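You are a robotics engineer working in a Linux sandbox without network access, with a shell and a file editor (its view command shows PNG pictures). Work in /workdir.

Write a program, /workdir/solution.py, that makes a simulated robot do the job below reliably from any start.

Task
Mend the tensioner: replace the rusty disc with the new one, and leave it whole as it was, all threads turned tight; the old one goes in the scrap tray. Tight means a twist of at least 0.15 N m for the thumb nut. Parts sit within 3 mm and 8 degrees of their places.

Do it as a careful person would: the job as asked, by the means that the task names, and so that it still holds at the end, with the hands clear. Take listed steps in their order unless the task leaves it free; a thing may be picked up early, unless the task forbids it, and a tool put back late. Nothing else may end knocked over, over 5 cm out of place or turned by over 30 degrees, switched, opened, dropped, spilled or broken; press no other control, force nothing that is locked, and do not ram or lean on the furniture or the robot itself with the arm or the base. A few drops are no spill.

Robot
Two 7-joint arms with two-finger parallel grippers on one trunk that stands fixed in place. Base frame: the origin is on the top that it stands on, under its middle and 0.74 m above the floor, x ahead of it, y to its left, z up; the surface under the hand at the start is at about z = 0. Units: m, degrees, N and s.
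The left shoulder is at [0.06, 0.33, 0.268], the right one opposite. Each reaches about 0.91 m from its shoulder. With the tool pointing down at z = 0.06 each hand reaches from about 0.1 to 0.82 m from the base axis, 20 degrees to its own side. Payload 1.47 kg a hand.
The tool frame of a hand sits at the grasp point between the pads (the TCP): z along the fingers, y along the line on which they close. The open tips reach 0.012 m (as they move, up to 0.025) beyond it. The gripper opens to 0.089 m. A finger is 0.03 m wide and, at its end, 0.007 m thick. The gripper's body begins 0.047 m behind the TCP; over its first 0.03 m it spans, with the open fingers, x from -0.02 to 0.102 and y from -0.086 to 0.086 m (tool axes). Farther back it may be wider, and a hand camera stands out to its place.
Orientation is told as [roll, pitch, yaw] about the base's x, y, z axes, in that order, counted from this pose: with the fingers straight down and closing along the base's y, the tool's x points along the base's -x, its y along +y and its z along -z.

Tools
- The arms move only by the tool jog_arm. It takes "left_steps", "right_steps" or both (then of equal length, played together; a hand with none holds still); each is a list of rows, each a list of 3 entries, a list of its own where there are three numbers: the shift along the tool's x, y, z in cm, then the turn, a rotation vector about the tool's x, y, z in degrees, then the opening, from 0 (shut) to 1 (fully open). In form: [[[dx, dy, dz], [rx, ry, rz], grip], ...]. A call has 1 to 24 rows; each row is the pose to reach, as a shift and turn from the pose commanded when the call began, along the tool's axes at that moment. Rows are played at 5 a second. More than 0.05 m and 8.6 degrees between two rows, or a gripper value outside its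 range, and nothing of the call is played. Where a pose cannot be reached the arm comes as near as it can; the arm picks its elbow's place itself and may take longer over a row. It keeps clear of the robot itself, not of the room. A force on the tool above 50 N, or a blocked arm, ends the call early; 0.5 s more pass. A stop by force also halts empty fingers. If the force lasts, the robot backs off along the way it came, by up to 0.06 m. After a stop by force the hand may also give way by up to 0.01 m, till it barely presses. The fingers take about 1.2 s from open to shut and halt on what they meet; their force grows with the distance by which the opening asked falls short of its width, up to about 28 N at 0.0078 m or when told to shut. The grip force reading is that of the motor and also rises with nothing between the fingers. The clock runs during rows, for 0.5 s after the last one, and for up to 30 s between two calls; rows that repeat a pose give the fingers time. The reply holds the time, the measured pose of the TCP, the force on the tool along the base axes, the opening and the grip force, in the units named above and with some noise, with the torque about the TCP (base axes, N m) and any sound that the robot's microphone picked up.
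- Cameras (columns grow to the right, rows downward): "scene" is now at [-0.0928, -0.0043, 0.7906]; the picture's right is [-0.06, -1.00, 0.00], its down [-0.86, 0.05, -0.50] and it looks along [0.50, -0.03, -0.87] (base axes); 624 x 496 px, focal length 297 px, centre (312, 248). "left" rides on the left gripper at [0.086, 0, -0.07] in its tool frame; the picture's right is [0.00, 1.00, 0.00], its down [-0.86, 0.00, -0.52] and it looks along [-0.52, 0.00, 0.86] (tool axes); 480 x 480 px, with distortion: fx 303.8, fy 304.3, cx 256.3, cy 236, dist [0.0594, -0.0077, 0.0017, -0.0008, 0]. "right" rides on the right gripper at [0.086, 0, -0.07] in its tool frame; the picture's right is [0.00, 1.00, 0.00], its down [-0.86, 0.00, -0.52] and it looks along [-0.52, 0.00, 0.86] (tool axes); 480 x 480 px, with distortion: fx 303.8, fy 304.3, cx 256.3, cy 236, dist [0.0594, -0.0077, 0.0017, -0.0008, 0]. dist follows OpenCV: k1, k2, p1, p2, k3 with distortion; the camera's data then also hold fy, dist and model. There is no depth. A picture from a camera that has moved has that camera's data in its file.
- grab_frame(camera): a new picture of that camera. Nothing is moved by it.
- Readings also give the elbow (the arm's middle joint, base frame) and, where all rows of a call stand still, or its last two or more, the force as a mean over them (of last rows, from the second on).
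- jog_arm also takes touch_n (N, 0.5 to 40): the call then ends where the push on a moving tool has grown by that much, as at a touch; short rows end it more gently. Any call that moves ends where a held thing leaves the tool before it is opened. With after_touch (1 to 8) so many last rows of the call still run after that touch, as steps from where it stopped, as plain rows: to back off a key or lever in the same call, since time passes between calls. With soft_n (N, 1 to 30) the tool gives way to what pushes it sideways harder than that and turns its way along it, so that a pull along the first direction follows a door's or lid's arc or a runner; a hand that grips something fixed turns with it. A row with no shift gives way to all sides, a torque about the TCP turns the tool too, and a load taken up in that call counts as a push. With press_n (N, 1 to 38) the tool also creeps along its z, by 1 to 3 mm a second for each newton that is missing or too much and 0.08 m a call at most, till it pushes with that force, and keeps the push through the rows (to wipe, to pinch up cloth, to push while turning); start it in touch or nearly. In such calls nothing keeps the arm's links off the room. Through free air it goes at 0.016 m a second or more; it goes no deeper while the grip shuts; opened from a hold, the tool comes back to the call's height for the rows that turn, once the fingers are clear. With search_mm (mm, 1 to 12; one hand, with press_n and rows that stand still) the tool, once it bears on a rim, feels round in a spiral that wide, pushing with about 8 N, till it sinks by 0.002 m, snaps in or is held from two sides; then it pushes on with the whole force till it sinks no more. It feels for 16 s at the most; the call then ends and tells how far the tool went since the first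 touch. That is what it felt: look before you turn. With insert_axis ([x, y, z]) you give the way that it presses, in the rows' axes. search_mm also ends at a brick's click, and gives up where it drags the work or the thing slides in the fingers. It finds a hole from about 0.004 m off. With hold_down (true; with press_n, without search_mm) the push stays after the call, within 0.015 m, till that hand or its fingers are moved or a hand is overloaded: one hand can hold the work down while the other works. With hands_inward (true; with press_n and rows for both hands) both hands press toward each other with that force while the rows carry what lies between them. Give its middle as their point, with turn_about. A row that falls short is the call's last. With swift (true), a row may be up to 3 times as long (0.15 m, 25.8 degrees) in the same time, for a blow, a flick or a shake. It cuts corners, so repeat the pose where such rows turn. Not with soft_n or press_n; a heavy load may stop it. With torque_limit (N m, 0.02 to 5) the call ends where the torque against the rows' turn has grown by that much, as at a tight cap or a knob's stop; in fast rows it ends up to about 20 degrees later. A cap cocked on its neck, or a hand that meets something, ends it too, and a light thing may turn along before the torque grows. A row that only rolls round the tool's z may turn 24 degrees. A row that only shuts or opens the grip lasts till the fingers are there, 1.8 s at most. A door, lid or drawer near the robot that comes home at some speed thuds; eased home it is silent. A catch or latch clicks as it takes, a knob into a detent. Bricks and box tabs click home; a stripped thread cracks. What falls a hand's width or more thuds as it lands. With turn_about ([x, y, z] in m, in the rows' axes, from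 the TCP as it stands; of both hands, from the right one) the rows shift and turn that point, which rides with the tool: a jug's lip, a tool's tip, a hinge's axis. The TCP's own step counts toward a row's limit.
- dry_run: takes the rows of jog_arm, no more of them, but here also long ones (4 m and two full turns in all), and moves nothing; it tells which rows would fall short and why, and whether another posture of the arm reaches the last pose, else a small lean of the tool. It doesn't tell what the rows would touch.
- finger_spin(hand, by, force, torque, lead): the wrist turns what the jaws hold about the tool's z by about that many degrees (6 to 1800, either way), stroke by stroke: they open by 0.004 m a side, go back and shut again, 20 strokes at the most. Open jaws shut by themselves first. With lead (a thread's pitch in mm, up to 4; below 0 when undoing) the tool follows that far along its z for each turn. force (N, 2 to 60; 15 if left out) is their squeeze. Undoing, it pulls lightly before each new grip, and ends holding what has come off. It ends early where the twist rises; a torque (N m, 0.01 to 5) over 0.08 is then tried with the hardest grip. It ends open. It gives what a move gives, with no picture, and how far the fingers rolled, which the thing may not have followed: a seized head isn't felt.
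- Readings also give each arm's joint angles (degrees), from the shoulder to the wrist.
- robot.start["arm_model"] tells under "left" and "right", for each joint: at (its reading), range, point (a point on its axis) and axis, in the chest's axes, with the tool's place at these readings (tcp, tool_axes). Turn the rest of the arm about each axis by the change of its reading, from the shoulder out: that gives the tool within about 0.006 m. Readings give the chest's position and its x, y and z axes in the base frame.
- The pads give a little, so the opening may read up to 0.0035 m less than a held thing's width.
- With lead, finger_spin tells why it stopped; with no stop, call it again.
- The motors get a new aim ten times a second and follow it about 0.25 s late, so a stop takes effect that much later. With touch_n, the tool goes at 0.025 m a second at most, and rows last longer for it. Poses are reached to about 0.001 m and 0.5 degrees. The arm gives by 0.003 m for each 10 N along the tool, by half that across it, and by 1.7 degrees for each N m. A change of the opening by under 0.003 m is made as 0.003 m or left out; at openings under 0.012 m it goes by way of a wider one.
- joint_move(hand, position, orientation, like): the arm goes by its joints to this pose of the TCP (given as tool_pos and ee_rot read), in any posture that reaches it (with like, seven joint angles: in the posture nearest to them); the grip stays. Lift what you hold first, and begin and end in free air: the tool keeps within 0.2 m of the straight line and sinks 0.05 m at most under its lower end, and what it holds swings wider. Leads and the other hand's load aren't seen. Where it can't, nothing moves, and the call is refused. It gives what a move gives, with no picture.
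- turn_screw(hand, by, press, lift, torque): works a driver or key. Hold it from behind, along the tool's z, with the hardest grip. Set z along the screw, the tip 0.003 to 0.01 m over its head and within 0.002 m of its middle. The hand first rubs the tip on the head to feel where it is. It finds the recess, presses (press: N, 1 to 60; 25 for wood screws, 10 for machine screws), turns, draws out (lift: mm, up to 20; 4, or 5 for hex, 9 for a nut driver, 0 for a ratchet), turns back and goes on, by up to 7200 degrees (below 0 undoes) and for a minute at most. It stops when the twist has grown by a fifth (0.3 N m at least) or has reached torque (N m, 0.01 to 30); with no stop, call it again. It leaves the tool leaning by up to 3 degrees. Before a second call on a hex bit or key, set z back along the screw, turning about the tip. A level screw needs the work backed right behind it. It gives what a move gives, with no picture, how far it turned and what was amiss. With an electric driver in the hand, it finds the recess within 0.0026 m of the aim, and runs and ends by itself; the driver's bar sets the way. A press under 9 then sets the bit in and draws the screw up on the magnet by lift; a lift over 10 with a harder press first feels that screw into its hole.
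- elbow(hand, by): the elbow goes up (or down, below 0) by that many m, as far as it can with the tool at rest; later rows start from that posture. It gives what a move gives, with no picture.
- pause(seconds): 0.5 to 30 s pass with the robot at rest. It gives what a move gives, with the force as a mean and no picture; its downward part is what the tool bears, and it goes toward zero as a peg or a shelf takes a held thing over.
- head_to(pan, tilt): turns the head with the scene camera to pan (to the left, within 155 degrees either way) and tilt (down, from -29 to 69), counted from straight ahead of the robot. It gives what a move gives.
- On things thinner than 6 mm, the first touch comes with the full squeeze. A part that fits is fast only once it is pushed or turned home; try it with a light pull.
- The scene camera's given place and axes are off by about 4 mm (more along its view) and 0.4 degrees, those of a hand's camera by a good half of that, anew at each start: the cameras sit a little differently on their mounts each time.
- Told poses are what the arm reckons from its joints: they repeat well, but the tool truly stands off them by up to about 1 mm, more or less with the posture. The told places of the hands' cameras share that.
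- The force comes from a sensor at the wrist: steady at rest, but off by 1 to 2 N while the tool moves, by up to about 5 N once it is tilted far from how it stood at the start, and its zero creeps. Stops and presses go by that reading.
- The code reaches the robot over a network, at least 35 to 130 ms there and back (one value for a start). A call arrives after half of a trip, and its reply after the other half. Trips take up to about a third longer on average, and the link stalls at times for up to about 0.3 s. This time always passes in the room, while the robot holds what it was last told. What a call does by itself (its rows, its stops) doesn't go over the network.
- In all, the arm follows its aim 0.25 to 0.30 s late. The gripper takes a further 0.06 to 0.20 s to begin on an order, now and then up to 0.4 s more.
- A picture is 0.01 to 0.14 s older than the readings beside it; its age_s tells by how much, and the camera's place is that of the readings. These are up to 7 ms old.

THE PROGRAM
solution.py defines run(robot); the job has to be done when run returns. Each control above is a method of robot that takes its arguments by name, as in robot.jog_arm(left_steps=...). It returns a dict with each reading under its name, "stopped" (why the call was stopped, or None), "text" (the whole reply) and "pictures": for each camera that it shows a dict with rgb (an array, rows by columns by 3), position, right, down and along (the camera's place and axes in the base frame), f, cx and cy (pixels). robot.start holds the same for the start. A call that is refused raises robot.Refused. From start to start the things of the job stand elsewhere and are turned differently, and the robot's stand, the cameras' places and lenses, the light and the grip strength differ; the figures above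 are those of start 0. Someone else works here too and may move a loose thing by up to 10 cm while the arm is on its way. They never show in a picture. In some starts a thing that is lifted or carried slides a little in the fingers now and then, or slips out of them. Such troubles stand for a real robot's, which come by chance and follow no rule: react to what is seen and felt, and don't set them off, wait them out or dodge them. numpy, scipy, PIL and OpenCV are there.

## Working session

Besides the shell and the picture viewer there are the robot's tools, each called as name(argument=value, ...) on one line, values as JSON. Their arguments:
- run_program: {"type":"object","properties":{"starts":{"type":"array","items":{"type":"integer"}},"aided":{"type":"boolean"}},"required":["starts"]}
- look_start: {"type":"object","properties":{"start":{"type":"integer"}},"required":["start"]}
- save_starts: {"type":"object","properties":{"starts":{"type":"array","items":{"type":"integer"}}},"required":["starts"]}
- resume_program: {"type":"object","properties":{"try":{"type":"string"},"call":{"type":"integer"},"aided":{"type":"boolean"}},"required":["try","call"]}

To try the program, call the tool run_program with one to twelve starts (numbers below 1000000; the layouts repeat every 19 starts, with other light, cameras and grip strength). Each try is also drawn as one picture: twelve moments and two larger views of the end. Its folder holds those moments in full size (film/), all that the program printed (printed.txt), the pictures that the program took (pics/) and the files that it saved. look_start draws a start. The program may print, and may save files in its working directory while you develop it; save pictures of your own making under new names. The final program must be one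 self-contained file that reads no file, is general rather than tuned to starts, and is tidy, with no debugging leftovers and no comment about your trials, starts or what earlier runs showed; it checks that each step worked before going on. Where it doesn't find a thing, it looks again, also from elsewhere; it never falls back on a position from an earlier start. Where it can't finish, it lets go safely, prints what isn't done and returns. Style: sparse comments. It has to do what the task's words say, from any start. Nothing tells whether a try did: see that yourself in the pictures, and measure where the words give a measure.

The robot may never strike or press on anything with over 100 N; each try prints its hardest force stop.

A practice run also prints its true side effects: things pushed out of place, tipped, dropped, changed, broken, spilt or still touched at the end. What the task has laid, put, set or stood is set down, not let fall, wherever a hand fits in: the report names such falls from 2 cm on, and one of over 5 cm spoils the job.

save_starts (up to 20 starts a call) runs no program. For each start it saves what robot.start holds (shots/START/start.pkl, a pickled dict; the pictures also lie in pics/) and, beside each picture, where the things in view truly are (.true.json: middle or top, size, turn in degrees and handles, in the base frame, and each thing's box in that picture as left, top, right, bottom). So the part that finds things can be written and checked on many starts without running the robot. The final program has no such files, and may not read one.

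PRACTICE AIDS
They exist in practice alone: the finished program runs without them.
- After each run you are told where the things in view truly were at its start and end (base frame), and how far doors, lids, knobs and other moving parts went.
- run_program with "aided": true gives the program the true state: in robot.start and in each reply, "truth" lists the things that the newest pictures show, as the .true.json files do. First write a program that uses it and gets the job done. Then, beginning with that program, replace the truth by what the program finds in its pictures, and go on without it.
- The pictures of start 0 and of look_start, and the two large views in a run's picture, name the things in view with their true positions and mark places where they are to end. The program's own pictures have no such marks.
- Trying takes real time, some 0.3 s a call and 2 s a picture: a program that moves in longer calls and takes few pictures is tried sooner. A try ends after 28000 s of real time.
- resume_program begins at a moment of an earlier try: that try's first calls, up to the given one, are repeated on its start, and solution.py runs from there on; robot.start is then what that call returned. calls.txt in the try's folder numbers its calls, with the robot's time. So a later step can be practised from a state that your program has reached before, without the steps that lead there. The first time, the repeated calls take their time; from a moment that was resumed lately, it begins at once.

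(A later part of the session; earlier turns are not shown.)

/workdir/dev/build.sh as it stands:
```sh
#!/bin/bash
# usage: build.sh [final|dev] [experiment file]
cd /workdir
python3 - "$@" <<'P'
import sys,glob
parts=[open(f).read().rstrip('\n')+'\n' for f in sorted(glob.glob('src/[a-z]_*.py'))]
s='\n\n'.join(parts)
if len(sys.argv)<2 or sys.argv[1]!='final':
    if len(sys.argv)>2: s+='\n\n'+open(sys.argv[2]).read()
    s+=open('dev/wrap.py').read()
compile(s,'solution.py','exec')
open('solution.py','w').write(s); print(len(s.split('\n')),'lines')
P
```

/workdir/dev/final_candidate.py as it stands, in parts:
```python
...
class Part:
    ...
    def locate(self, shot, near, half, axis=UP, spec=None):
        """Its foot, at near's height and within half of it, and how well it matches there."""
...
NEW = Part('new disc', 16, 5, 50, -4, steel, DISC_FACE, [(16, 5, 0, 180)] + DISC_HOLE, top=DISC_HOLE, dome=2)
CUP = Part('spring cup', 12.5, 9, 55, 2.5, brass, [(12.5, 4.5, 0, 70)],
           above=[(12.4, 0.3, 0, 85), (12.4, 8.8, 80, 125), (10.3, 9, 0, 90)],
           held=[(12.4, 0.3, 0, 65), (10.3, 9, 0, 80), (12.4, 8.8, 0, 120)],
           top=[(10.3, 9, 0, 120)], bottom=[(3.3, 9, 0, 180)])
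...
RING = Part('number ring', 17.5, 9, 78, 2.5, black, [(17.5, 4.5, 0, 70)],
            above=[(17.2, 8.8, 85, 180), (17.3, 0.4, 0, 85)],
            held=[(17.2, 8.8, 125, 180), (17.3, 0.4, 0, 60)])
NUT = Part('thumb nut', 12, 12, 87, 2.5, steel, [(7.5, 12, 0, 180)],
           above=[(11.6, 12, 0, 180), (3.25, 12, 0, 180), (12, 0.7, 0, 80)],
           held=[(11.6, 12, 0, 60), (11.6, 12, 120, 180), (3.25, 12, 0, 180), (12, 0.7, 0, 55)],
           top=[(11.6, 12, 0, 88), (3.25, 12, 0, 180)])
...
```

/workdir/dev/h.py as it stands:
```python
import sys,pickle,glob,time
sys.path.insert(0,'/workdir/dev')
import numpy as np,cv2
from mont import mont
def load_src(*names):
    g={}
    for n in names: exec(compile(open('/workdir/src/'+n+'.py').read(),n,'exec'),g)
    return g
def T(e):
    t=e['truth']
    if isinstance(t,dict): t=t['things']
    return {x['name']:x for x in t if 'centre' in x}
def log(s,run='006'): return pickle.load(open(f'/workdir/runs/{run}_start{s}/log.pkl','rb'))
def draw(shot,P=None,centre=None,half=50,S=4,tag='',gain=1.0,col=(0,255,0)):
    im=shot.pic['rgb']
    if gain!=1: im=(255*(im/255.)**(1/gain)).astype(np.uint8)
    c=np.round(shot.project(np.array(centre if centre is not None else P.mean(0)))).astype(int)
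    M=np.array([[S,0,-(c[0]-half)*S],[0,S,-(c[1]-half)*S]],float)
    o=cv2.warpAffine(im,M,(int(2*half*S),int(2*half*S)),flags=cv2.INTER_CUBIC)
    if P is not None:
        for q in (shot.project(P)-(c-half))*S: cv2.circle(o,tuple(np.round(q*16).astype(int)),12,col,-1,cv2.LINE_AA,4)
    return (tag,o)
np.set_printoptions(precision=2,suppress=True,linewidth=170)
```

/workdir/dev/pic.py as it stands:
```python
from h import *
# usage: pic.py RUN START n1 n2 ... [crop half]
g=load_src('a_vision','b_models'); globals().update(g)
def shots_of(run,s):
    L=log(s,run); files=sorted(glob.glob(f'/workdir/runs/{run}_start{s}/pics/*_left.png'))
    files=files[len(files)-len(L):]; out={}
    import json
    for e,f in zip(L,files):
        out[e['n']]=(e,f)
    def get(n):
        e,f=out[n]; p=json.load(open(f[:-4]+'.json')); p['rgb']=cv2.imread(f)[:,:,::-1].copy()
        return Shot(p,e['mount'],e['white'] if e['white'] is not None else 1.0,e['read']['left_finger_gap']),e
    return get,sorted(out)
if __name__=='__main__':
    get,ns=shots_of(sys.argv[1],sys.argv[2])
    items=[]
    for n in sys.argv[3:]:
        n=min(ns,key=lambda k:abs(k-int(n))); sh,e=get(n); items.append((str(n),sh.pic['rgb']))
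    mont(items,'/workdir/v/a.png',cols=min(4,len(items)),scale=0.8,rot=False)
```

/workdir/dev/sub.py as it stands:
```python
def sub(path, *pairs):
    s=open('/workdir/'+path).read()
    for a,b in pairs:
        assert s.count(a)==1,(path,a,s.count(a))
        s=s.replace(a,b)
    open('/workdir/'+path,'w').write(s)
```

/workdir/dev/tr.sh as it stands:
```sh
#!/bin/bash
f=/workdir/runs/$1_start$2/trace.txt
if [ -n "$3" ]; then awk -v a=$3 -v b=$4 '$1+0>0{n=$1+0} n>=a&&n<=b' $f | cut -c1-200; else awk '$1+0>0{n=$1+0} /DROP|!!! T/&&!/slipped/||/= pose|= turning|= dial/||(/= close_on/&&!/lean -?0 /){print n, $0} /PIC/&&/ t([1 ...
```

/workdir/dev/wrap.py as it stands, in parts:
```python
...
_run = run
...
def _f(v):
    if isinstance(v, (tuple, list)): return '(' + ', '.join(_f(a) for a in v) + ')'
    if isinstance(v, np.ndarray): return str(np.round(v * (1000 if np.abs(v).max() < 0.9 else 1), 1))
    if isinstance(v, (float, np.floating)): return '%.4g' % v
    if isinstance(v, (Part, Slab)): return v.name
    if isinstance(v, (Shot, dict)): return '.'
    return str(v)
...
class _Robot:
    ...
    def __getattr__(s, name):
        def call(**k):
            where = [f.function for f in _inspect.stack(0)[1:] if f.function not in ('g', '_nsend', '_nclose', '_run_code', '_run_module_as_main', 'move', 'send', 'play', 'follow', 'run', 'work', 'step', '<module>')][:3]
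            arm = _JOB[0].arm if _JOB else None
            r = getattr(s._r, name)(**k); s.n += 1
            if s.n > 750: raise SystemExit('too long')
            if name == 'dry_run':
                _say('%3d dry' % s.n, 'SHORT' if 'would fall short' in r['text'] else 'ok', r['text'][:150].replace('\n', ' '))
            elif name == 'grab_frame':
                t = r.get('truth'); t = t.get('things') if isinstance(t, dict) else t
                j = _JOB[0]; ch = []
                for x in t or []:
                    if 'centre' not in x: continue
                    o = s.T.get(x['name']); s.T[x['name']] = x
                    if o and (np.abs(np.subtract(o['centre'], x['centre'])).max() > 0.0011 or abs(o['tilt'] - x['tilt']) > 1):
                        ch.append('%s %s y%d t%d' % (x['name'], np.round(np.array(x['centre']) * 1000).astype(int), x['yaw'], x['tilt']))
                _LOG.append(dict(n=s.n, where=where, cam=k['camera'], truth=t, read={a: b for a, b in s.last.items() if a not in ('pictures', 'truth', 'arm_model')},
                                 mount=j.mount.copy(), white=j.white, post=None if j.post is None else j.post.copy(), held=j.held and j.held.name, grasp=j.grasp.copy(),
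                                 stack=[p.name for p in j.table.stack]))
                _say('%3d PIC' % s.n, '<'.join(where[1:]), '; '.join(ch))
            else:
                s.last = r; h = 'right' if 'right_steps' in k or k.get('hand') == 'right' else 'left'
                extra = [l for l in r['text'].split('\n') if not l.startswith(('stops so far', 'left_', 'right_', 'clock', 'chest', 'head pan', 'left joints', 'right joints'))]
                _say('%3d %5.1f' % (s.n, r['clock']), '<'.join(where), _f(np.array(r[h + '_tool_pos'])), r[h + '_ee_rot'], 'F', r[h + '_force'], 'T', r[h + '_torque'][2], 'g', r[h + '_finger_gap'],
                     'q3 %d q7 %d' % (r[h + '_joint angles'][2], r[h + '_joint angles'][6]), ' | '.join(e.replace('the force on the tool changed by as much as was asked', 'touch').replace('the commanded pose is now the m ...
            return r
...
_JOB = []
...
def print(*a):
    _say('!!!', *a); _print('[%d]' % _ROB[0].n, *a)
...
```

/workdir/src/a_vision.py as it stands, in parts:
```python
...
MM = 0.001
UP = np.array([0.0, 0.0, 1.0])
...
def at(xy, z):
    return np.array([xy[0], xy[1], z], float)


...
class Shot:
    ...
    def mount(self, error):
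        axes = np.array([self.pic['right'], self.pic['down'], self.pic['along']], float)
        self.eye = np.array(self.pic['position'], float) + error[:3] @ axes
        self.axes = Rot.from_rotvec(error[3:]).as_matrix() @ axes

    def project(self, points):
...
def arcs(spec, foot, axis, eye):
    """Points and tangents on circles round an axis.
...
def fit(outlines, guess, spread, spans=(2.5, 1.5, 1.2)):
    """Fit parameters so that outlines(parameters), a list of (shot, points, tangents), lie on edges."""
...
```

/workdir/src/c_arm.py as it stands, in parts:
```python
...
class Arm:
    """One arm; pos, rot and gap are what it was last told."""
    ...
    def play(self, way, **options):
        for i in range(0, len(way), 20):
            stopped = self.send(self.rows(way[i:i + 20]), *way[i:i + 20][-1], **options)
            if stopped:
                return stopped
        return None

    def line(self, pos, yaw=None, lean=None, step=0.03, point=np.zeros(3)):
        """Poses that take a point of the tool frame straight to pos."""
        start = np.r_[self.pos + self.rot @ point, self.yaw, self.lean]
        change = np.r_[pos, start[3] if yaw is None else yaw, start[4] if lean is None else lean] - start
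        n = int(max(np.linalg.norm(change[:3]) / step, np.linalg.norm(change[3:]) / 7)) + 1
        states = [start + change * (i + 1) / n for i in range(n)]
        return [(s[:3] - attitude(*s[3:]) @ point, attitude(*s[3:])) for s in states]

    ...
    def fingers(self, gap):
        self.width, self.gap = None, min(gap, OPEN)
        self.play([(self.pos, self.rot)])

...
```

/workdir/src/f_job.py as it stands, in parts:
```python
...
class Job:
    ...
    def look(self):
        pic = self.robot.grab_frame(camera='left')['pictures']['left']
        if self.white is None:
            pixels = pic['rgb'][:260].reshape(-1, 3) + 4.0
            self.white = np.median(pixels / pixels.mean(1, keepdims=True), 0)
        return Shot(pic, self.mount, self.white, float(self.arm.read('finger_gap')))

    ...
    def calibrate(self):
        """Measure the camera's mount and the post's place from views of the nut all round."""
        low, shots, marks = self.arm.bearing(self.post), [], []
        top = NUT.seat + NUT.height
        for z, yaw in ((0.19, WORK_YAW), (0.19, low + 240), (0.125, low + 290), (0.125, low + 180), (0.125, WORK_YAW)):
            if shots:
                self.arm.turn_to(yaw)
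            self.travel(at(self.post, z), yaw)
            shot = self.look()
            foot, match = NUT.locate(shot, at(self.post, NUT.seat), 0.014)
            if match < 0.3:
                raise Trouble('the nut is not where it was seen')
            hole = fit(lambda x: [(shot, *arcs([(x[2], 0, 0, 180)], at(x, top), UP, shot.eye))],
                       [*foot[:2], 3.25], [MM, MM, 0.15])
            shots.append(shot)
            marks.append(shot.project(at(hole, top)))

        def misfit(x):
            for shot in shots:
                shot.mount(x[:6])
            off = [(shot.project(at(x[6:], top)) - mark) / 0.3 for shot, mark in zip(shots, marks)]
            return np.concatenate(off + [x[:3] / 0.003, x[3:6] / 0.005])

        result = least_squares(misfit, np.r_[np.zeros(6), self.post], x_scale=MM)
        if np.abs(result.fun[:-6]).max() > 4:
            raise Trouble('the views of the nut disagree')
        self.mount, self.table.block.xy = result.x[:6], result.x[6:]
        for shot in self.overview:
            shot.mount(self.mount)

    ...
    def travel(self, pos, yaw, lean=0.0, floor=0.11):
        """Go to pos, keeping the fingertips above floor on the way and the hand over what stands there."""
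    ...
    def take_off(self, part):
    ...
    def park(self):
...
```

resume_program(try="043_start1006", call=387, aided=true)

```text
start 1006: the program ran to its end; ended at 945 s after 103 calls; force stops 0; side effects: none; picture: runs/046_start1006/film.png
truly, at the start (base frame, m): tensioner block middle [0.215, 0.118, 0.048], turned -68.0 degrees; new disc middle [0.429, -0.053, 0.019], turned -92.0 degrees; number ring middle [0.215, 0.118, 0.082], turned -68.0 degrees; thumb nut middle [0.215, 0.118, 0.093], turned -68.0 degrees; scrap tray top [0.298, -0.033, 0.004], turned -90.0 degrees; short frame clamp middle [0.438, 0.412, 0.007], turned -102.0 degrees; long frame clamp middle [0.298, 0.412, 0.007], turned -2.0 degrees; parts board middle [0.358, 0.257, 0.013], turned 0.0 degrees; patchwork strip middle [0.453, 0.587, 0.027], turned -90.0 degrees; tensioner leaflet middle [0.626, 0.128, 0.133], turned -88.0 degrees; border frame middle [0.313, 0.587, 0.018], turned -90.0 degrees; spare disc holder middle [0.429, -0.053, 0.013], turned -92.0 degrees; scrap tray middle [0.298, -0.033, 0.009], turned -90.0 degrees
truly, at the end (base frame, m): tensioner block middle [0.216, 0.118, 0.048], turned -67.0 degrees; number ring middle [0.215, 0.118, 0.082], turned -68.0 degrees; thumb nut middle [0.216, 0.118, 0.093], turned 93.0 degrees; rusty disc middle [0.298, -0.033, 0.007], turned -77.0 degrees; scrap tray top [0.298, -0.033, 0.004], turned -90.0 degrees; scrap tray middle [0.298, -0.033, 0.009], turned -90.0 degrees; spare disc holder middle [0.429, -0.053, 0.013], turned -92.0 degrees; tensioner leaflet middle [0.626, 0.128, 0.133], turned -88.0 degrees; parts board middle [0.358, 0.257, 0.013], turned 0.0 degrees
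[1] T: Trouble the arm cannot reach there
[103] [] []
END 945.2 True tight True scrapped True
```

```bash
cd /workdir; head -8 runs/046_start1006/trace.txt | cut -c1-190; bash dev/tr.sh 046 1006; grep -n "def stand_high" -A 14 src/f_job.py; for s in 1005 1008 1010; do echo $s $(ls runs/037_start$s/pics/*_left.png | wc -l) $(tail -1 runs/037_start$s/calls.txt); done
```

```text
  1 728.6 travel<stand_high<look_from [340.2  32.6 295.9] [0.0, -0.2, -76.8] F [-0.3, 0.0, 0.6] T 0.02 g 0.0347 q3 -85 q7 11 left hand out of reach, approached as far as the arm can: row 14 
!!! T: Trouble the arm cannot reach there
  2 732.7 swing<stand_high<look_from [340.7  20.2 299.7] [0.0, 0.1, 0.0] F [-0.4, -0.5, 0.5] T 0.02 g 0.0347 q3 0 q7 -132 
  3 PIC look_from<survey 
  4 734.8 travel<stand_high<look_from [230.1  50.2 299.6] [0.0, 0.1, 0.0] F [-0.1, -0.3, 0.7] T 0.02 g 0.0347 q3 5 q7 -124  e[ 0.1  0.2 -0.4]
  5 PIC look_from<survey 
  6 737.5 travel<stand_high<look_from [ 300.  -139.8  300.2] [0.0, 0.0, 0.0] F [-0.3, 0.1, 0.7] T 0.03 g 0.0347 q3 11 q7 -115  e[0.  0.2 0.2]
  7 PIC look_from<survey 
1 T: Trouble the arm cannot reach there
29 pose (thumb nut) (0.8256, [239.8 30.2 5.7], [0. 0. 1.])
31:    def stand_high(self, lookout=LOOKOUTS[0]):
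32-        """Go up to a lookout. A drifted arm rises with its wrist at mid-turn, and is then set upright."""
33-        arm, pos, drifted = self.arm, at(lookout, 0.30), self.arm.drift > 40
34-        yaw = max(lookout[2], arm.bearing(pos) + 15)
35-        try:
36-            self.travel(pos, arm.yaw - arm.read('joint angles')[6] if drifted else yaw)
37-        except Trouble:
38-            if arm.pos[2] < 0.2:
39-                raise
40-            drifted = True
41-        if drifted or arm.drift > 25:
42-            arm.swing(arm.joints_for(pos, yaw))
43-
44-    def look_from(self, lookout):
45-        self.stand_high(lookout)
1005 63 326 601.0 s jog_arm
1008 107 561 1046.2 s jog_arm
1010 57 295 516.9 s jog_arm
```

```bash
cd /workdir && cat > dev/mont3.py <<'E'
import sys,glob,cv2,numpy as np
run,s,a,b=sys.argv[1:5]; step=int(sys.argv[5]) if len(sys.argv)>5 else 1
fs=sorted(glob.glob(f'/workdir/runs/{run}_start{s}/pics/*_left.png'))[1:]
calls=[l.split()[0] for l in open(f'/workdir/runs/{run}_start{s}/calls.txt') if 'grab_frame' in l]
ims=[]
for i in list(range(len(fs)))[int(a):int(b):step]:
    im=cv2.resize(cv2.imread(fs[i])[70:430,76:436],(200,200),interpolation=cv2.INTER_AREA)
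    cv2.putText(im,f'{i}/{calls[i]}',(3,14),0,0.45,(0,255,255),1); ims.append(im)
while len(ims)%8: ims.append(ims[0]*0)
cv2.imwrite('/workdir/v/a.png',np.vstack([np.hstack(ims[i:i+8]) for i in range(0,len(ims),8)]))
E
python3 dev/mont3.py 037 1008 11 140 2
```

```text
(no output)
```

View /workdir/v/a.png

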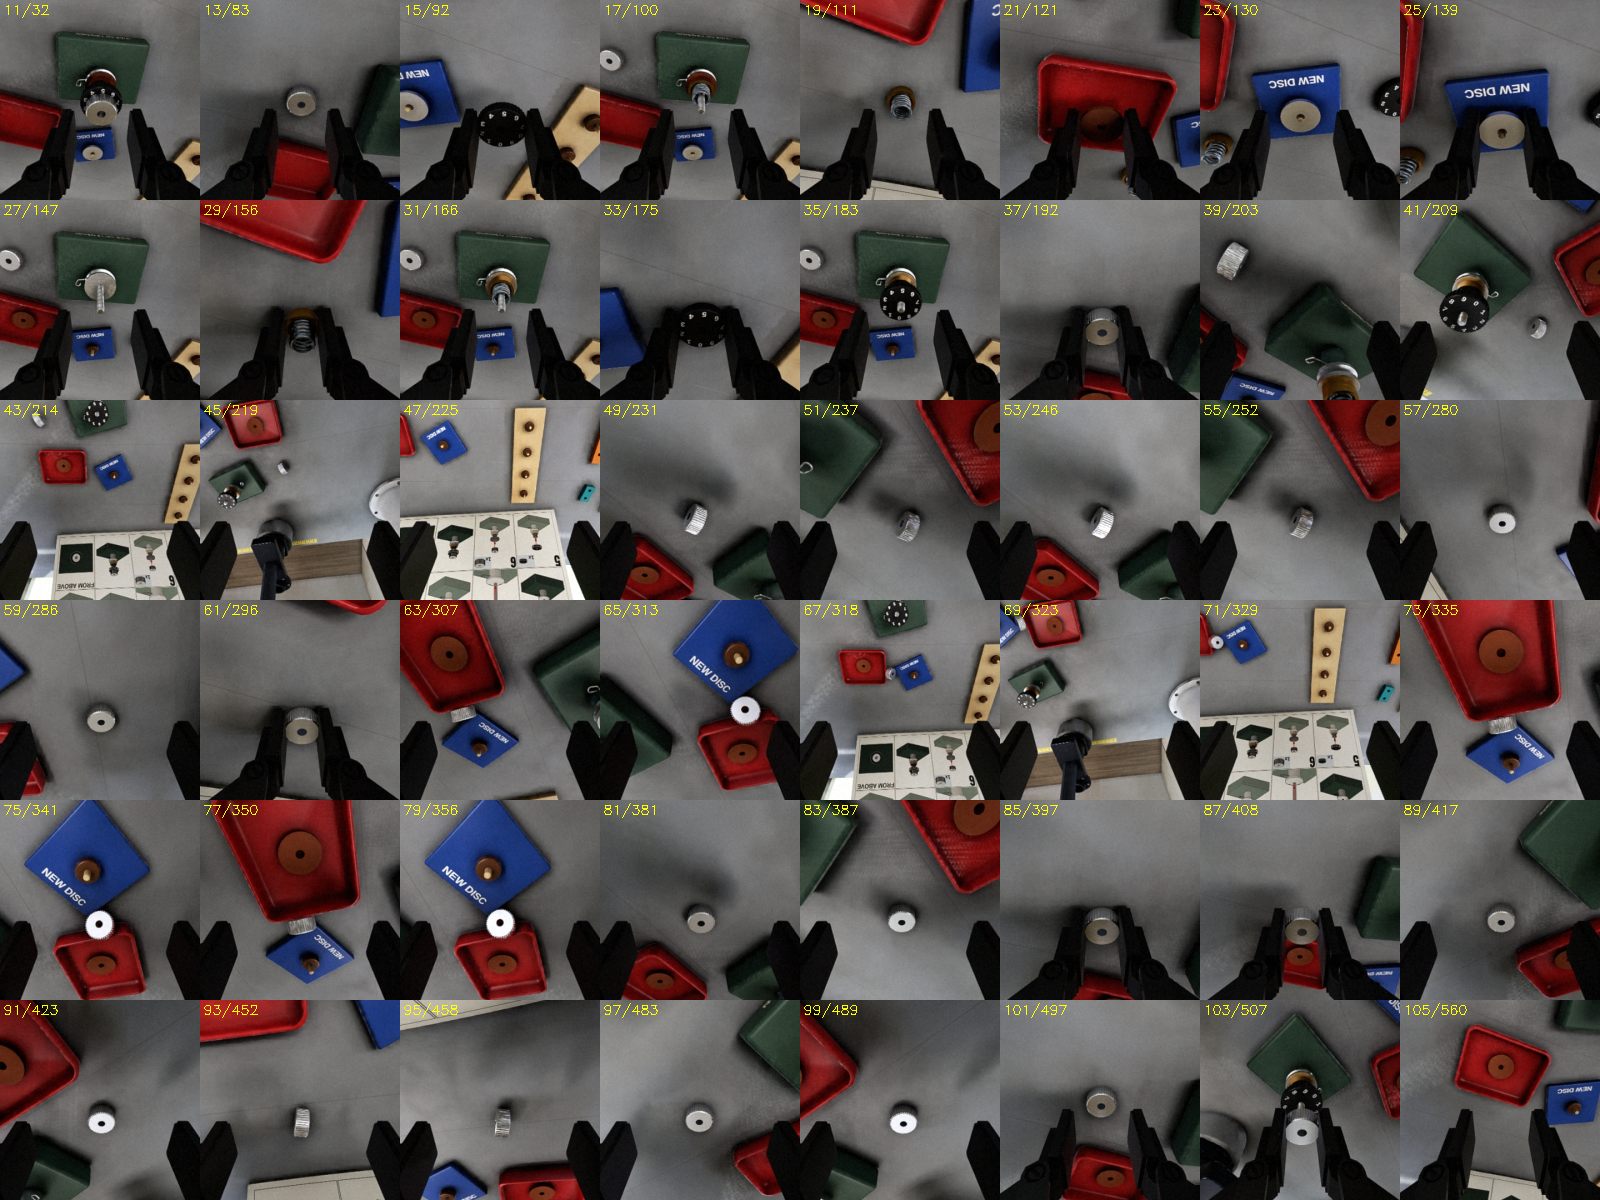

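```bash
cd /workdir && cat > dev/x_noring.py <<'E'
def experiment(robot):
    pick, done = Job.pick_up, []
    def npick(job, part):
        if part is NUT and not done:
            done.append(1)
            job.take_off(RING); job.park()
            job.table.loose.pop(RING, None); job.table.stack.append(RING); job.last_seen[RING] = job.post
            print('RING taken off in secret')
        return pick(job, part)
    Job.pick_up = npick
    _run(robot)
E
bash dev/build.sh dev dev/x_noring.py
```

```text
1638 lines
```

run_program(starts=[3,11], aided=true)

```text
start 3: the program ran to its end; ended at 855 s after 484 calls; force stops 0; side effects: none; picture: runs/047_start3/film.png
truly, at the start (base frame, m): tensioner block middle [0.328, 0.053, 0.048], turned -122.0 degrees; new disc middle [0.368, -0.12, 0.019], turned -80.0 degrees; spring cup middle [0.328, 0.053, 0.059], turned -122.0 degrees; number ring middle [0.328, 0.053, 0.082], turned -122.0 degrees; thumb nut middle [0.328, 0.053, 0.093], turned -122.0 degrees; rusty disc middle [0.328, 0.053, 0.053], turned -122.0 degrees; scrap tray top [0.248, -0.083, 0.004], turned -90.0 degrees; parts board middle [0.308, 0.207, 0.013], turned 0.0 degrees; tensioner leaflet middle [0.566, -0.018, 0.133], turned -87.0 degrees; spare disc holder middle [0.368, -0.12, 0.013], turned -80.0 degrees; short frame clamp middle [0.388, 0.362, 0.007], turned -102.0 degrees; scrap tray middle [0.248, -0.083, 0.009], turned -90.0 degrees; long frame clamp middle [0.248, 0.362, 0.007], turned -2.0 degrees; patchwork strip middle [0.403, 0.537, 0.027], turned -90.0 degrees
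truly, at the end (base frame, m): tensioner block middle [0.328, 0.052, 0.048], turned -123.0 degrees; new disc middle [0.329, 0.052, 0.052], turned -88.0 degrees; spring cup middle [0.329, 0.052, 0.059], turned -123.0 degrees; tension spring middle [0.328, 0.052, 0.068], turned -124.0 degrees; number ring middle [0.328, 0.052, 0.082], turned -121.0 degrees; thumb nut middle [0.328, 0.052, 0.093], turned -124.0 degrees; rusty disc middle [0.248, -0.086, 0.007], turned -132.0 degrees; scrap tray top [0.248, -0.083, 0.004], turned -90.0 degrees; tensioner leaflet middle [0.566, -0.018, 0.133], turned -87.0 degrees; scrap tray middle [0.248, -0.083, 0.009], turned -90.0 degrees; spare disc holder middle [0.368, -0.12, 0.013], turned -80.0 degrees; parts board middle [0.308, 0.207, 0.013], turned 0.0 degrees
[27] T: Trouble the views of the nut disagree
[227] RING taken off in secret
END 854.8 True tight True scrapped True

start 11: the program ran to its end; ended at 880 s after 484 calls; force stops 0; side effects: none; picture: runs/047_start11/film.png
truly, at the start (base frame, m): tensioner block middle [0.264, 0.07, 0.048], turned -59.0 degrees; new disc middle [0.325, -0.084, 0.019], turned -100.0 degrees; spring cup middle [0.264, 0.07, 0.059], turned -59.0 degrees; number ring middle [0.264, 0.07, 0.082], turned -59.0 degrees; thumb nut middle [0.264, 0.07, 0.093], turned -59.0 degrees; rusty disc middle [0.264, 0.07, 0.053], turned -59.0 degrees; scrap tray top [0.198, -0.083, 0.004], turned -90.0 degrees; tensioner leaflet middle [0.513, 0.095, 0.133], turned -88.0 degrees; spare disc holder middle [0.325, -0.084, 0.013], turned -100.0 degrees; parts board middle [0.258, 0.207, 0.013], turned 0.0 degrees; short frame clamp middle [0.338, 0.362, 0.007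], turned -102.0 degrees; scrap tray middle [0.198, -0.083, 0.009], turned -90.0 degrees; long frame clamp middle [0.198, 0.362, 0.007], turned -2.0 degrees; patchwork strip middle [0.353, 0.537, 0.027], turned -90.0 degrees
truly, at the end (base frame, m): tensioner block middle [0.264, 0.07, 0.048], turned -60.0 degrees; new disc middle [0.264, 0.07, 0.052], turned -101.0 degrees; spring cup middle [0.263, 0.07, 0.059], turned -59.0 degrees; tension spring middle [0.264, 0.07, 0.068], turned -59.0 degrees; number ring middle [0.264, 0.071, 0.082], turned -57.0 degrees; thumb nut middle [0.264, 0.07, 0.093], turned -172.0 degrees; rusty disc middle [0.198, -0.084, 0.007], turned -68.0 degrees; scrap tray top [0.198, -0.083, 0.004], turned -90.0 degrees; tensioner leaflet middle [0.513, 0.095, 0.133], turned -88.0 degrees; spare disc holder middle [0.325, -0.084, 0.013], turned -100.0 degrees; scrap tray middle [0.198, -0.083, 0.009], turned -90.0 degrees; parts board middle [0.258, 0.207, 0.013], turned 0.0 degrees; short frame clamp middle [0.338, 0.362, 0.007], turned -102.0 degrees
[193] RING taken off in secret
END 880.3 True tight True scrapped True
```

```bash
cd /workdir; bash dev/tr.sh 047 3 14 60 | cut -c1-150 | grep -v "travel<stand\|PIC look_from"; grep -l "views of the nut disagree" runs/*/trace.txt
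```

```text
 15  28.0 swing<stand_high<look_from [300.5 200.2 300. ] [-0.1, 0.0, 0.1] F [-0.2, 0.1, -0.1] T 0.0 g 0.0888 q3 -1 q7 -150 
      = locate (thumb nut) ([327.5  48.9  87. ], 0.8692)
      = locate (thumb nut) ([ 529.9 -207.6   87. ], 0.1292)
      = locate (thumb nut) ([286.   -5.1  87. ], 0.08631)
      = locate (thumb nut) ([327.5  48.8  87. ], 0.63)
      = locate (thumb nut) ([311.9  -3.7  87. ], 0.08453)
      = locate (thumb nut) ([567.  -75.5  87. ], 0.1046)
      = locate (thumb nut) ([327.8  49.6  87. ], 0.7362)
      = locate (thumb nut) ([ 568.6 -158.1   87. ], 0.3145)
      = locate (thumb nut) ([562.5 -68.8  87. ], 0.1338)
      = locate (thumb nut) ([329.5  55.   87. ], 0.8503)
      = locate (thumb nut) ([297.1   2.7  87. ], 0.1606)
      = locate (thumb nut) ([369.6  39.8  87. ], 0.04157)
      = locate (thumb nut) ([328.5  54.1  87. ], 0.8603)
      = locate (thumb nut) ([363.5 112.4  87. ], 0.1043)
      = locate (thumb nut) ([279.   68.4  87. ], 0.0752)
      = locate (thumb nut) ([328.2  48.5  87. ], 0.7065)
      = locate (thumb nut) ([361.5 104.4  87. ], 0.0854)
      = locate (thumb nut) ([270.8  59.6  87. ], -0.1946)
 17  34.9 travel<calibrate<prepare [327.5  48.4 190. ] [0.2, 0.0, 20.1] F [-0.1, 0.0, -0.2] T 0.0 g 0.0888 q3 14 q7 -116  e[-0.  -0.5  0. ]
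 18 PIC calibrate<prepare 
      = locate (thumb nut) ([328.7  49.5  87. ], 0.7585)
 19  37.2 roll<turn_to<calibrate [327.1  48.7 189.7] [-0.1, -0.1, -166.3] F [0.0, 0.1, -0.3] T 0.0 g 0.0888 q3 35 q7 51  e[-0.4 -0.2 -0.3]
 20 PIC calibrate<prepare 
      = locate (thumb nut) ([327.7  54.9  87. ], 0.7769)
 21  38.5 roll<turn_to<calibrate [328.2  48.8 189.5] [-0.1, -0.2, -116.4] F [-0.1, 0.0, -0.4] T 0.0 g 0.0888 q3 42 q7 98  e[ 0.7 -0.1 -0.5]
 22  39.9 travel<calibrate<prepare [327.7  48.7 125.3] [-0.1, -0.2, -116.6] F [-0.1, 0.1, -0.4] T 0.0 g 0.0888 q3 46 q7 102  e[ 0.2 -0.2  0.3]
 23 PIC calibrate<prepare 
      = locate (thumb nut) ([325.1  52.7  87. ], 0.8157)
 24  41.6 roll<turn_to<calibrate [327.1  48.9 124.7] [-0.1, -0.2, 133.5] F [-0.8, 0.1, -0.1] T -0.01 g 0.0888 q3 34 q7 -4  e[-0.4 -0.  -0.3]
 25 PIC calibrate<prepare 
      = locate (thumb nut) ([329.4  54.9  87. ], 0.7246)
 26  43.3 roll<turn_to<calibrate [327.2  49.  124.9] [-0.2, -0.1, 19.8] F [-0.3, -0.1, -0.1] T 0.0 g 0.0888 q3 24 q7 -117  e[-0.3  0.1 -0.1]
 27 PIC calibrate<prepare 
      = locate (thumb nut) ([328.3  49.4  87. ], 0.7677)
!!! T: Trouble the views of the nut disagree
 28  44.2 fingers<regroup<experiment [327.2  48.8 125. ] [-0.2, 0.0, 20.0] F [-0.3, 0.1, -0.2] T 0.0 g 0.0888 q3 24 q7 -117  e[-0.3 -0.1  0. ]
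 29  45.2 regroup<experiment [327.3  49.  144.9] [-0.2, 0.0, 20.0] F [-0.1, -0.1, -0.4] T -0.01 g 0.0888 q3 23 q7 -117  e[-0.2  0.1 -0.1]
 30  46.9 swing<prepare<experiment [ 393.7 -329.4  622.4] [14.7, -16.8, -42.0] F [-0.4, -0.3, -0.5] T 0.02 g 0.0888 q3 0 q7 -140 
 31  48.2 swing<prepare<experiment [340.2  19.7 299.7] [0.0, -0.1, 0.0] F [-0.3, -0.1, -0.4] T 0.0 g 0.0888 q3 0 q7 -132 
 44  72.0 swing<stand_high<look_from [299.7 200.2 299.7] [-0.1, -0.1, -0.2] F [-0.2, 0.3, -0.2] T 0.01 g 0.0888 q3 -1 q7 -151 
      = locate (thumb nut) ([327.5  49.2  87. ], 0.8395)
      = locate (thumb nut) ([ 529.  -206.9   87. ], 0.1101)
      = locate (thumb nut) ([557.5 -84.3  87. ], 0.133)
      = locate (thumb nut) ([327.4  49.3  87. ], 0.6027)
      = locate (thumb nut) ([312.1  -2.9  87. ], 0.0801)
      = locate (thumb nut) ([567.4 -74.3  87. ], 0.1093)
      = locate (thumb nut) ([327.3  49.4  87. ], 0.7586)
      = locate (thumb nut) ([ 567.3 -159.5   87. ], 0.2896)
      = locate (thumb nut) ([ 566.4 -132.4   87. ], 0.2759)
      = locate (thumb nut) ([329.4  55.1  87. ], 0.8451)
      = locate (thumb nut) ([297.6   2.3  87. ], 0.1792)
      = locate (thumb nut) ([368.7  40.3  87. ], 0.03692)
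      = locate (thumb nut) ([328.8  54.1  87. ], 0.8534)
      = locate (thumb nut) ([362.7 111.7  87. ], 0.08688)
      = locate (thumb nut) ([279.5  69.2  87. ], 0.07683)
      = locate (thumb nut) ([327.2  47.9  87. ], 0.6675)
      = locate (thumb nut) ([362.7  83.2  87. ], 0.1101)
      = locate (thumb nut) ([269.4  59.3  87. ], -0.2117)
 46  78.8 travel<calibrate<prepare [327.2  48.5 190.4] [-0.1, -0.1, 20.0] F [-0.3, 0.2, -0.2] T 0.0 g 0.0888 q3 14 q7 -116  e[-0.3 -0.4  0.4]
 47 PIC calibrate<prepare 
      = locate (thumb nut) ([329.   49.4  87. ], 0.7576)
 48  81.1 roll<turn_to<calibrate [327.4  49.2 189.7] [-0.1, 0.0, -166.2] F [-0.3, 0.2, -0.3] T -0.01 g 0.0888 q3 33 q7 51  e[-0.1  0.3 -0.3]
 49 PIC calibrate<prepare 
      = locate (thumb nut) ([327.4  54.9  87. ], 0.8116)
 50  82.4 roll<turn_to<calibrate [327.7  49.  189.8] [-0.1, 0.0, -116.2] F [-0.1, 0.1, -0.2] T 0.0 g 0.0888 q3 42 q7 98  e[ 0.2  0.1 -0.2]
 51  83.8 travel<calibrate<prepare [327.4  48.2 125. ] [-0.1, 0.0, -116.5] F [-0.1, 0.2, -0.3] T 0.01 g 0.0888 q3 46 q7 102  e[-0.1 -0.7  0. ]
 52 PIC calibrate<prepare 
      = locate (thumb nut) ([325.2  53.   87. ], 0.7968)
 53  85.5 roll<turn_to<calibrate [327.3  48.4 125.2] [-0.1, 0.0, 133.5] F [-0.3, 0.1, -0.4] T 0.0 g 0.0888 q3 34 q7 -4  e[-0.2 -0.5  0.2]
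 54 PIC calibrate<prepare 
      = locate (thumb nut) ([329.9  54.3  87. ], 0.7454)
 55  87.2 roll<turn_to<calibrate [327.8  48.9 124.9] [-0.2, 0.0, 19.9] F [-0.1, 0.3, -0.3] T 0.0 g 0.0888 q3 24 q7 -117  e[ 0.3 -0.  -0.1]
 56 PIC calibrate<prepare 
      = locate (thumb nut) ([329.7  50.2  87. ], 0.75)
 57  88.3 spread<take_off<experiment [327.6  49.1 131. ] [-0.2, 0.0, 20.2] F [-0.3, 0.0, -0.5] T 0.0 g 0.0888 q3 24 q7 -117  e[ 0.1  0.2 -0.1]
 58  89.9 fingers<spread<take_off [327.6  49.1 130.9] [-0.2, 0.0, 20.2] F [-0.3, 0.1, -0.4] T 0.0 g 0.038 q3 24 q7 -117  e[ 0.1  0.2 -0.2]
 59  90.9 travel<over_post<on_post [327.9  52.5 134.7] [-0.1, 0.1, 20.2] F [-0.2, 0.2, -0.2] T -0.01 g 0.038 q3 23 q7 -117  e[-0.2  0.3 -0.3]
 60 PIC over_post<on_post 
      = find_post () ([328.1  51.9], 0.9492)
      = on_post (thumb nut) (0.0866, .)
runs/047_start3/trace.txt
```

```bash
cd /workdir && cat > /tmp/calchk.py <<'E'
import sys; sys.path.insert(0,'/workdir/dev')
from pic import *
import os
from scipy.optimize import least_squares
top=NUT.seat+NUT.height
out=[]
for d in sorted(glob.glob('/workdir/runs/03[3-6]_start*')+glob.glob('/workdir/runs/047_start*')):
    run,s=os.path.basename(d).split('_start')
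    try: get,ns=shots_of(run,s); L=log(s,run)
    except Exception as e: continue
    es=[e for e in L if 'calibrate' in e['where']]
    for k in range(0,len(es)-4,5):
        shots,marks,ms=[],[],[]
        for e in es[k:k+5]:
            shot,_=get(e['n']); post=e['post']
            foot,match=NUT.locate(shot,at(post,NUT.seat),0.014)
            hole=fit(lambda x:[(shot,*arcs([(x[2],0,0,180)],at(x,top),UP,shot.eye))],[*foot[:2],3.25],[MM,MM,0.15])
            shots.append(shot); marks.append(shot.project(at(hole,top))); ms.append(np.linalg.norm(hole[:2]-foot[:2])*1000)
        def misfit(x):
            for shot in shots: shot.mount(x[:6])
            off=[(shot.project(at(x[6:],top))-mark)/0.3 for shot,mark in zip(shots,marks)]
            return np.concatenate(off+[x[:3]/0.003,x[3:6]/0.005])
        r=least_squares(misfit,np.r_[np.zeros(6),post],x_scale=MM)
        out.append((np.abs(r.fun[:-6]).max(),run,s,k,np.round(r.fun[:-6],1),np.round(ms,2)))
out.sort(key=lambda o:-o[0])
for o in out[:6]: print(o)
print(len(out),np.percentile([o[0] for o in out],[50,90]))
E
cd dev && python3 /tmp/calchk.py; python3 pic.py 047 3 23 25 27 56; grep -n "def fit" -A 22 ../src/a_vision.py
```

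```text
(np.float64(4.424812915120621), '047', '3', 0, array([ 0.3, -1.5, -0.6,  1.8, -1.8, -1.5,  2. , -3.1,  0.1,  4.4]), array([0.11, 0.11, 0.06, 0.17, 0.03]))
(np.float64(3.3725198874590965), '035', '97', 0, array([ 1.3, -1. , -0.9,  1.2, -1.4, -1.2,  1.8, -2.3, -0.7,  3.4]), array([0.11, 0.12, 0.03, 0.04, 0.05]))
(np.float64(2.633546999651723), '033', '82', 0, array([ 0.3,  0.4, -0.1, -0.1,  1.7, -1. , -0.3,  2.6, -1.6, -1.9]), array([0.02, 0.07, 0.1 , 0.09, 0.26]))
(np.float64(1.8762798971444759), '035', '96', 0, array([ 0.6,  0.9, -0. , -0.7,  0.1,  1.9, -1.4, -0.8,  0.9, -1.3]), array([0.01, 0.03, 0.2 , 0.51, 0.37]))
(np.float64(1.845167982090743), '034', '84', 0, array([-0.1, -0.7,  0.7,  1. , -0.7,  0.9, -1.1, -1.8,  1.3,  0.7]), array([0.02, 0.04, 0.02, 0.37, 0.14]))
(np.float64(1.825100017857532), '035', '92', 0, array([ 0.2,  0.5,  0.2, -0.9, -0.2,  1.8, -1. , -0.5,  0.9, -1. ]), array([0.18, 0.09, 0.4 , 0.6 , 0.27]))
40 [1.15 1.85]
145:def fit(outlines, guess, spread, spans=(2.5, 1.5, 1.2)):
146-    """Fit parameters so that outlines(parameters), a list of (shot, points, tangents), lie on edges."""
147-    guess, spread = np.array(guess, float), np.array(spread, float)
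148-    x, eye = np.zeros(len(guess)), np.eye(len(guess))
149-
150-    def pixels(x):
151-        return np.concatenate([shot.project(p) for shot, p, _ in outlines(guess + x * spread)])
152-
153-    for span in spans:
154-        edges = [shot.snap(p, t, span) for shot, p, t in outlines(guess + x * spread)]
155-        uv, n, weight = (np.concatenate(v) for v in zip(*edges))
156-        now = pixels(x)
157-        off = ((now - uv) * n).sum(1)
158-        slopes = np.stack([((pixels(x + 0.01 * e) - now) * n).sum(1) * 100 for e in eye], 1)
159-        step = np.zeros(len(x))
160-        for scale in (span, span / 2, 0.5, 0.4, 0.4, 0.4):
161-            w = weight / (0.16 + (0.4 * (off + slopes @ step) / scale) ** 2)
162-            step = -np.linalg.solve(slopes.T @ (slopes * w[:, None]) + eye, slopes.T @ (w * off) + x)
163-        x += step
164-    return guess + x * spread
165-
166-
167-def grid(centre, half, step, z):
```

View /workdir/v/a.png

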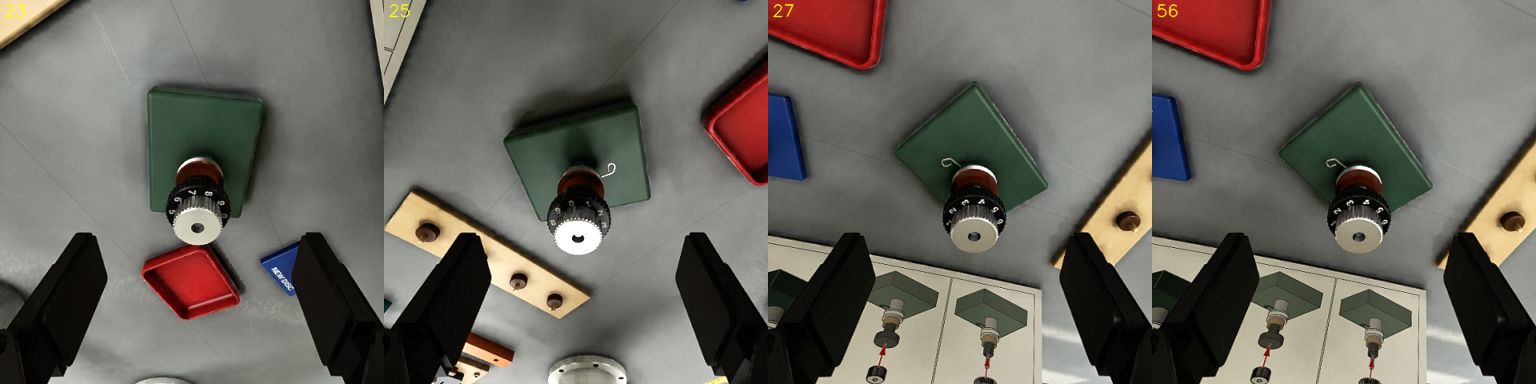

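```bash
cd /workdir && python3 - <<'E'
import sys; sys.path.insert(0,'/workdir/dev')
from sub import sub
sub('src/f_job.py',
("""            self.travel(at(self.post, z), yaw)
            shot = self.look()
            foot, match = NUT.locate""","""            self.travel(at(self.post, z), yaw)
            self.robot.pause(seconds=0.5)  # a picture is older than its readings
            shot = self.look()
            foot, match = NUT.locate"""))
E
cat > dev/x_near.py <<'E'
def experiment(robot):
    rng = np.random.default_rng(int(abs(robot.start['left_tool_pos'][0]) * 1e4) + int(robot.start['pictures']['left']['rgb'].sum()) % 9973)
    follow, done = Arm.follow, []
    victim = [NUT, NUT, NUT, RING, CUP, NEW][rng.integers(6)]
    back = victim is NEW or rng.random() < 0.5
    def nfollow(arm, way):
        job = _JOB[0]; names = [f.function for f in _inspect.stack(0)]
        if job.held is victim and not done and names[1] == 'travel' and ('aim' in names if back else 'park' in names):
            done.append(1)
            a = rng.uniform(0, 2 * np.pi); d = rng.uniform(0.018, 0.045)
            follow(arm, arm.line(at(arm.pos, 0.135)))
            follow(arm, arm.line(at(job.post + d * np.array([np.cos(a), np.sin(a)]), 0.135)))
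            print('DROP', job.held.name, 'back' * back, _f(arm.pos - at(job.post, 0)))
            w, g = arm.width, arm.gap
            arm.fingers(w + 0.006); arm.fingers(g); arm.width = w
            arm.play([(arm.pos, arm.rot)])
        if victim is not NUT and back and job.held is victim and not done and names[1] == 'move' and 'aim' in names:
            done.append(1)
            a = rng.uniform(0, 2 * np.pi); d = rng.uniform(0.018, 0.045)
            follow(arm, arm.line(at(job.post + d * np.array([np.cos(a), np.sin(a)]), 0.135)))
            print('DROP', job.held.name, 'back', _f(arm.pos - at(job.post, 0)))
            w, g = arm.width, arm.gap
            arm.fingers(w + 0.006); arm.fingers(g); arm.width = w
            arm.play([(arm.pos, arm.rot)])
        return follow(arm, way)
    Arm.follow = nfollow
    _run(robot)
E
sed -i 's/if s.n > 750/if s.n > 1100/' dev/wrap.py; bash dev/build.sh dev dev/x_near.py
```

```text
1655 lines
```

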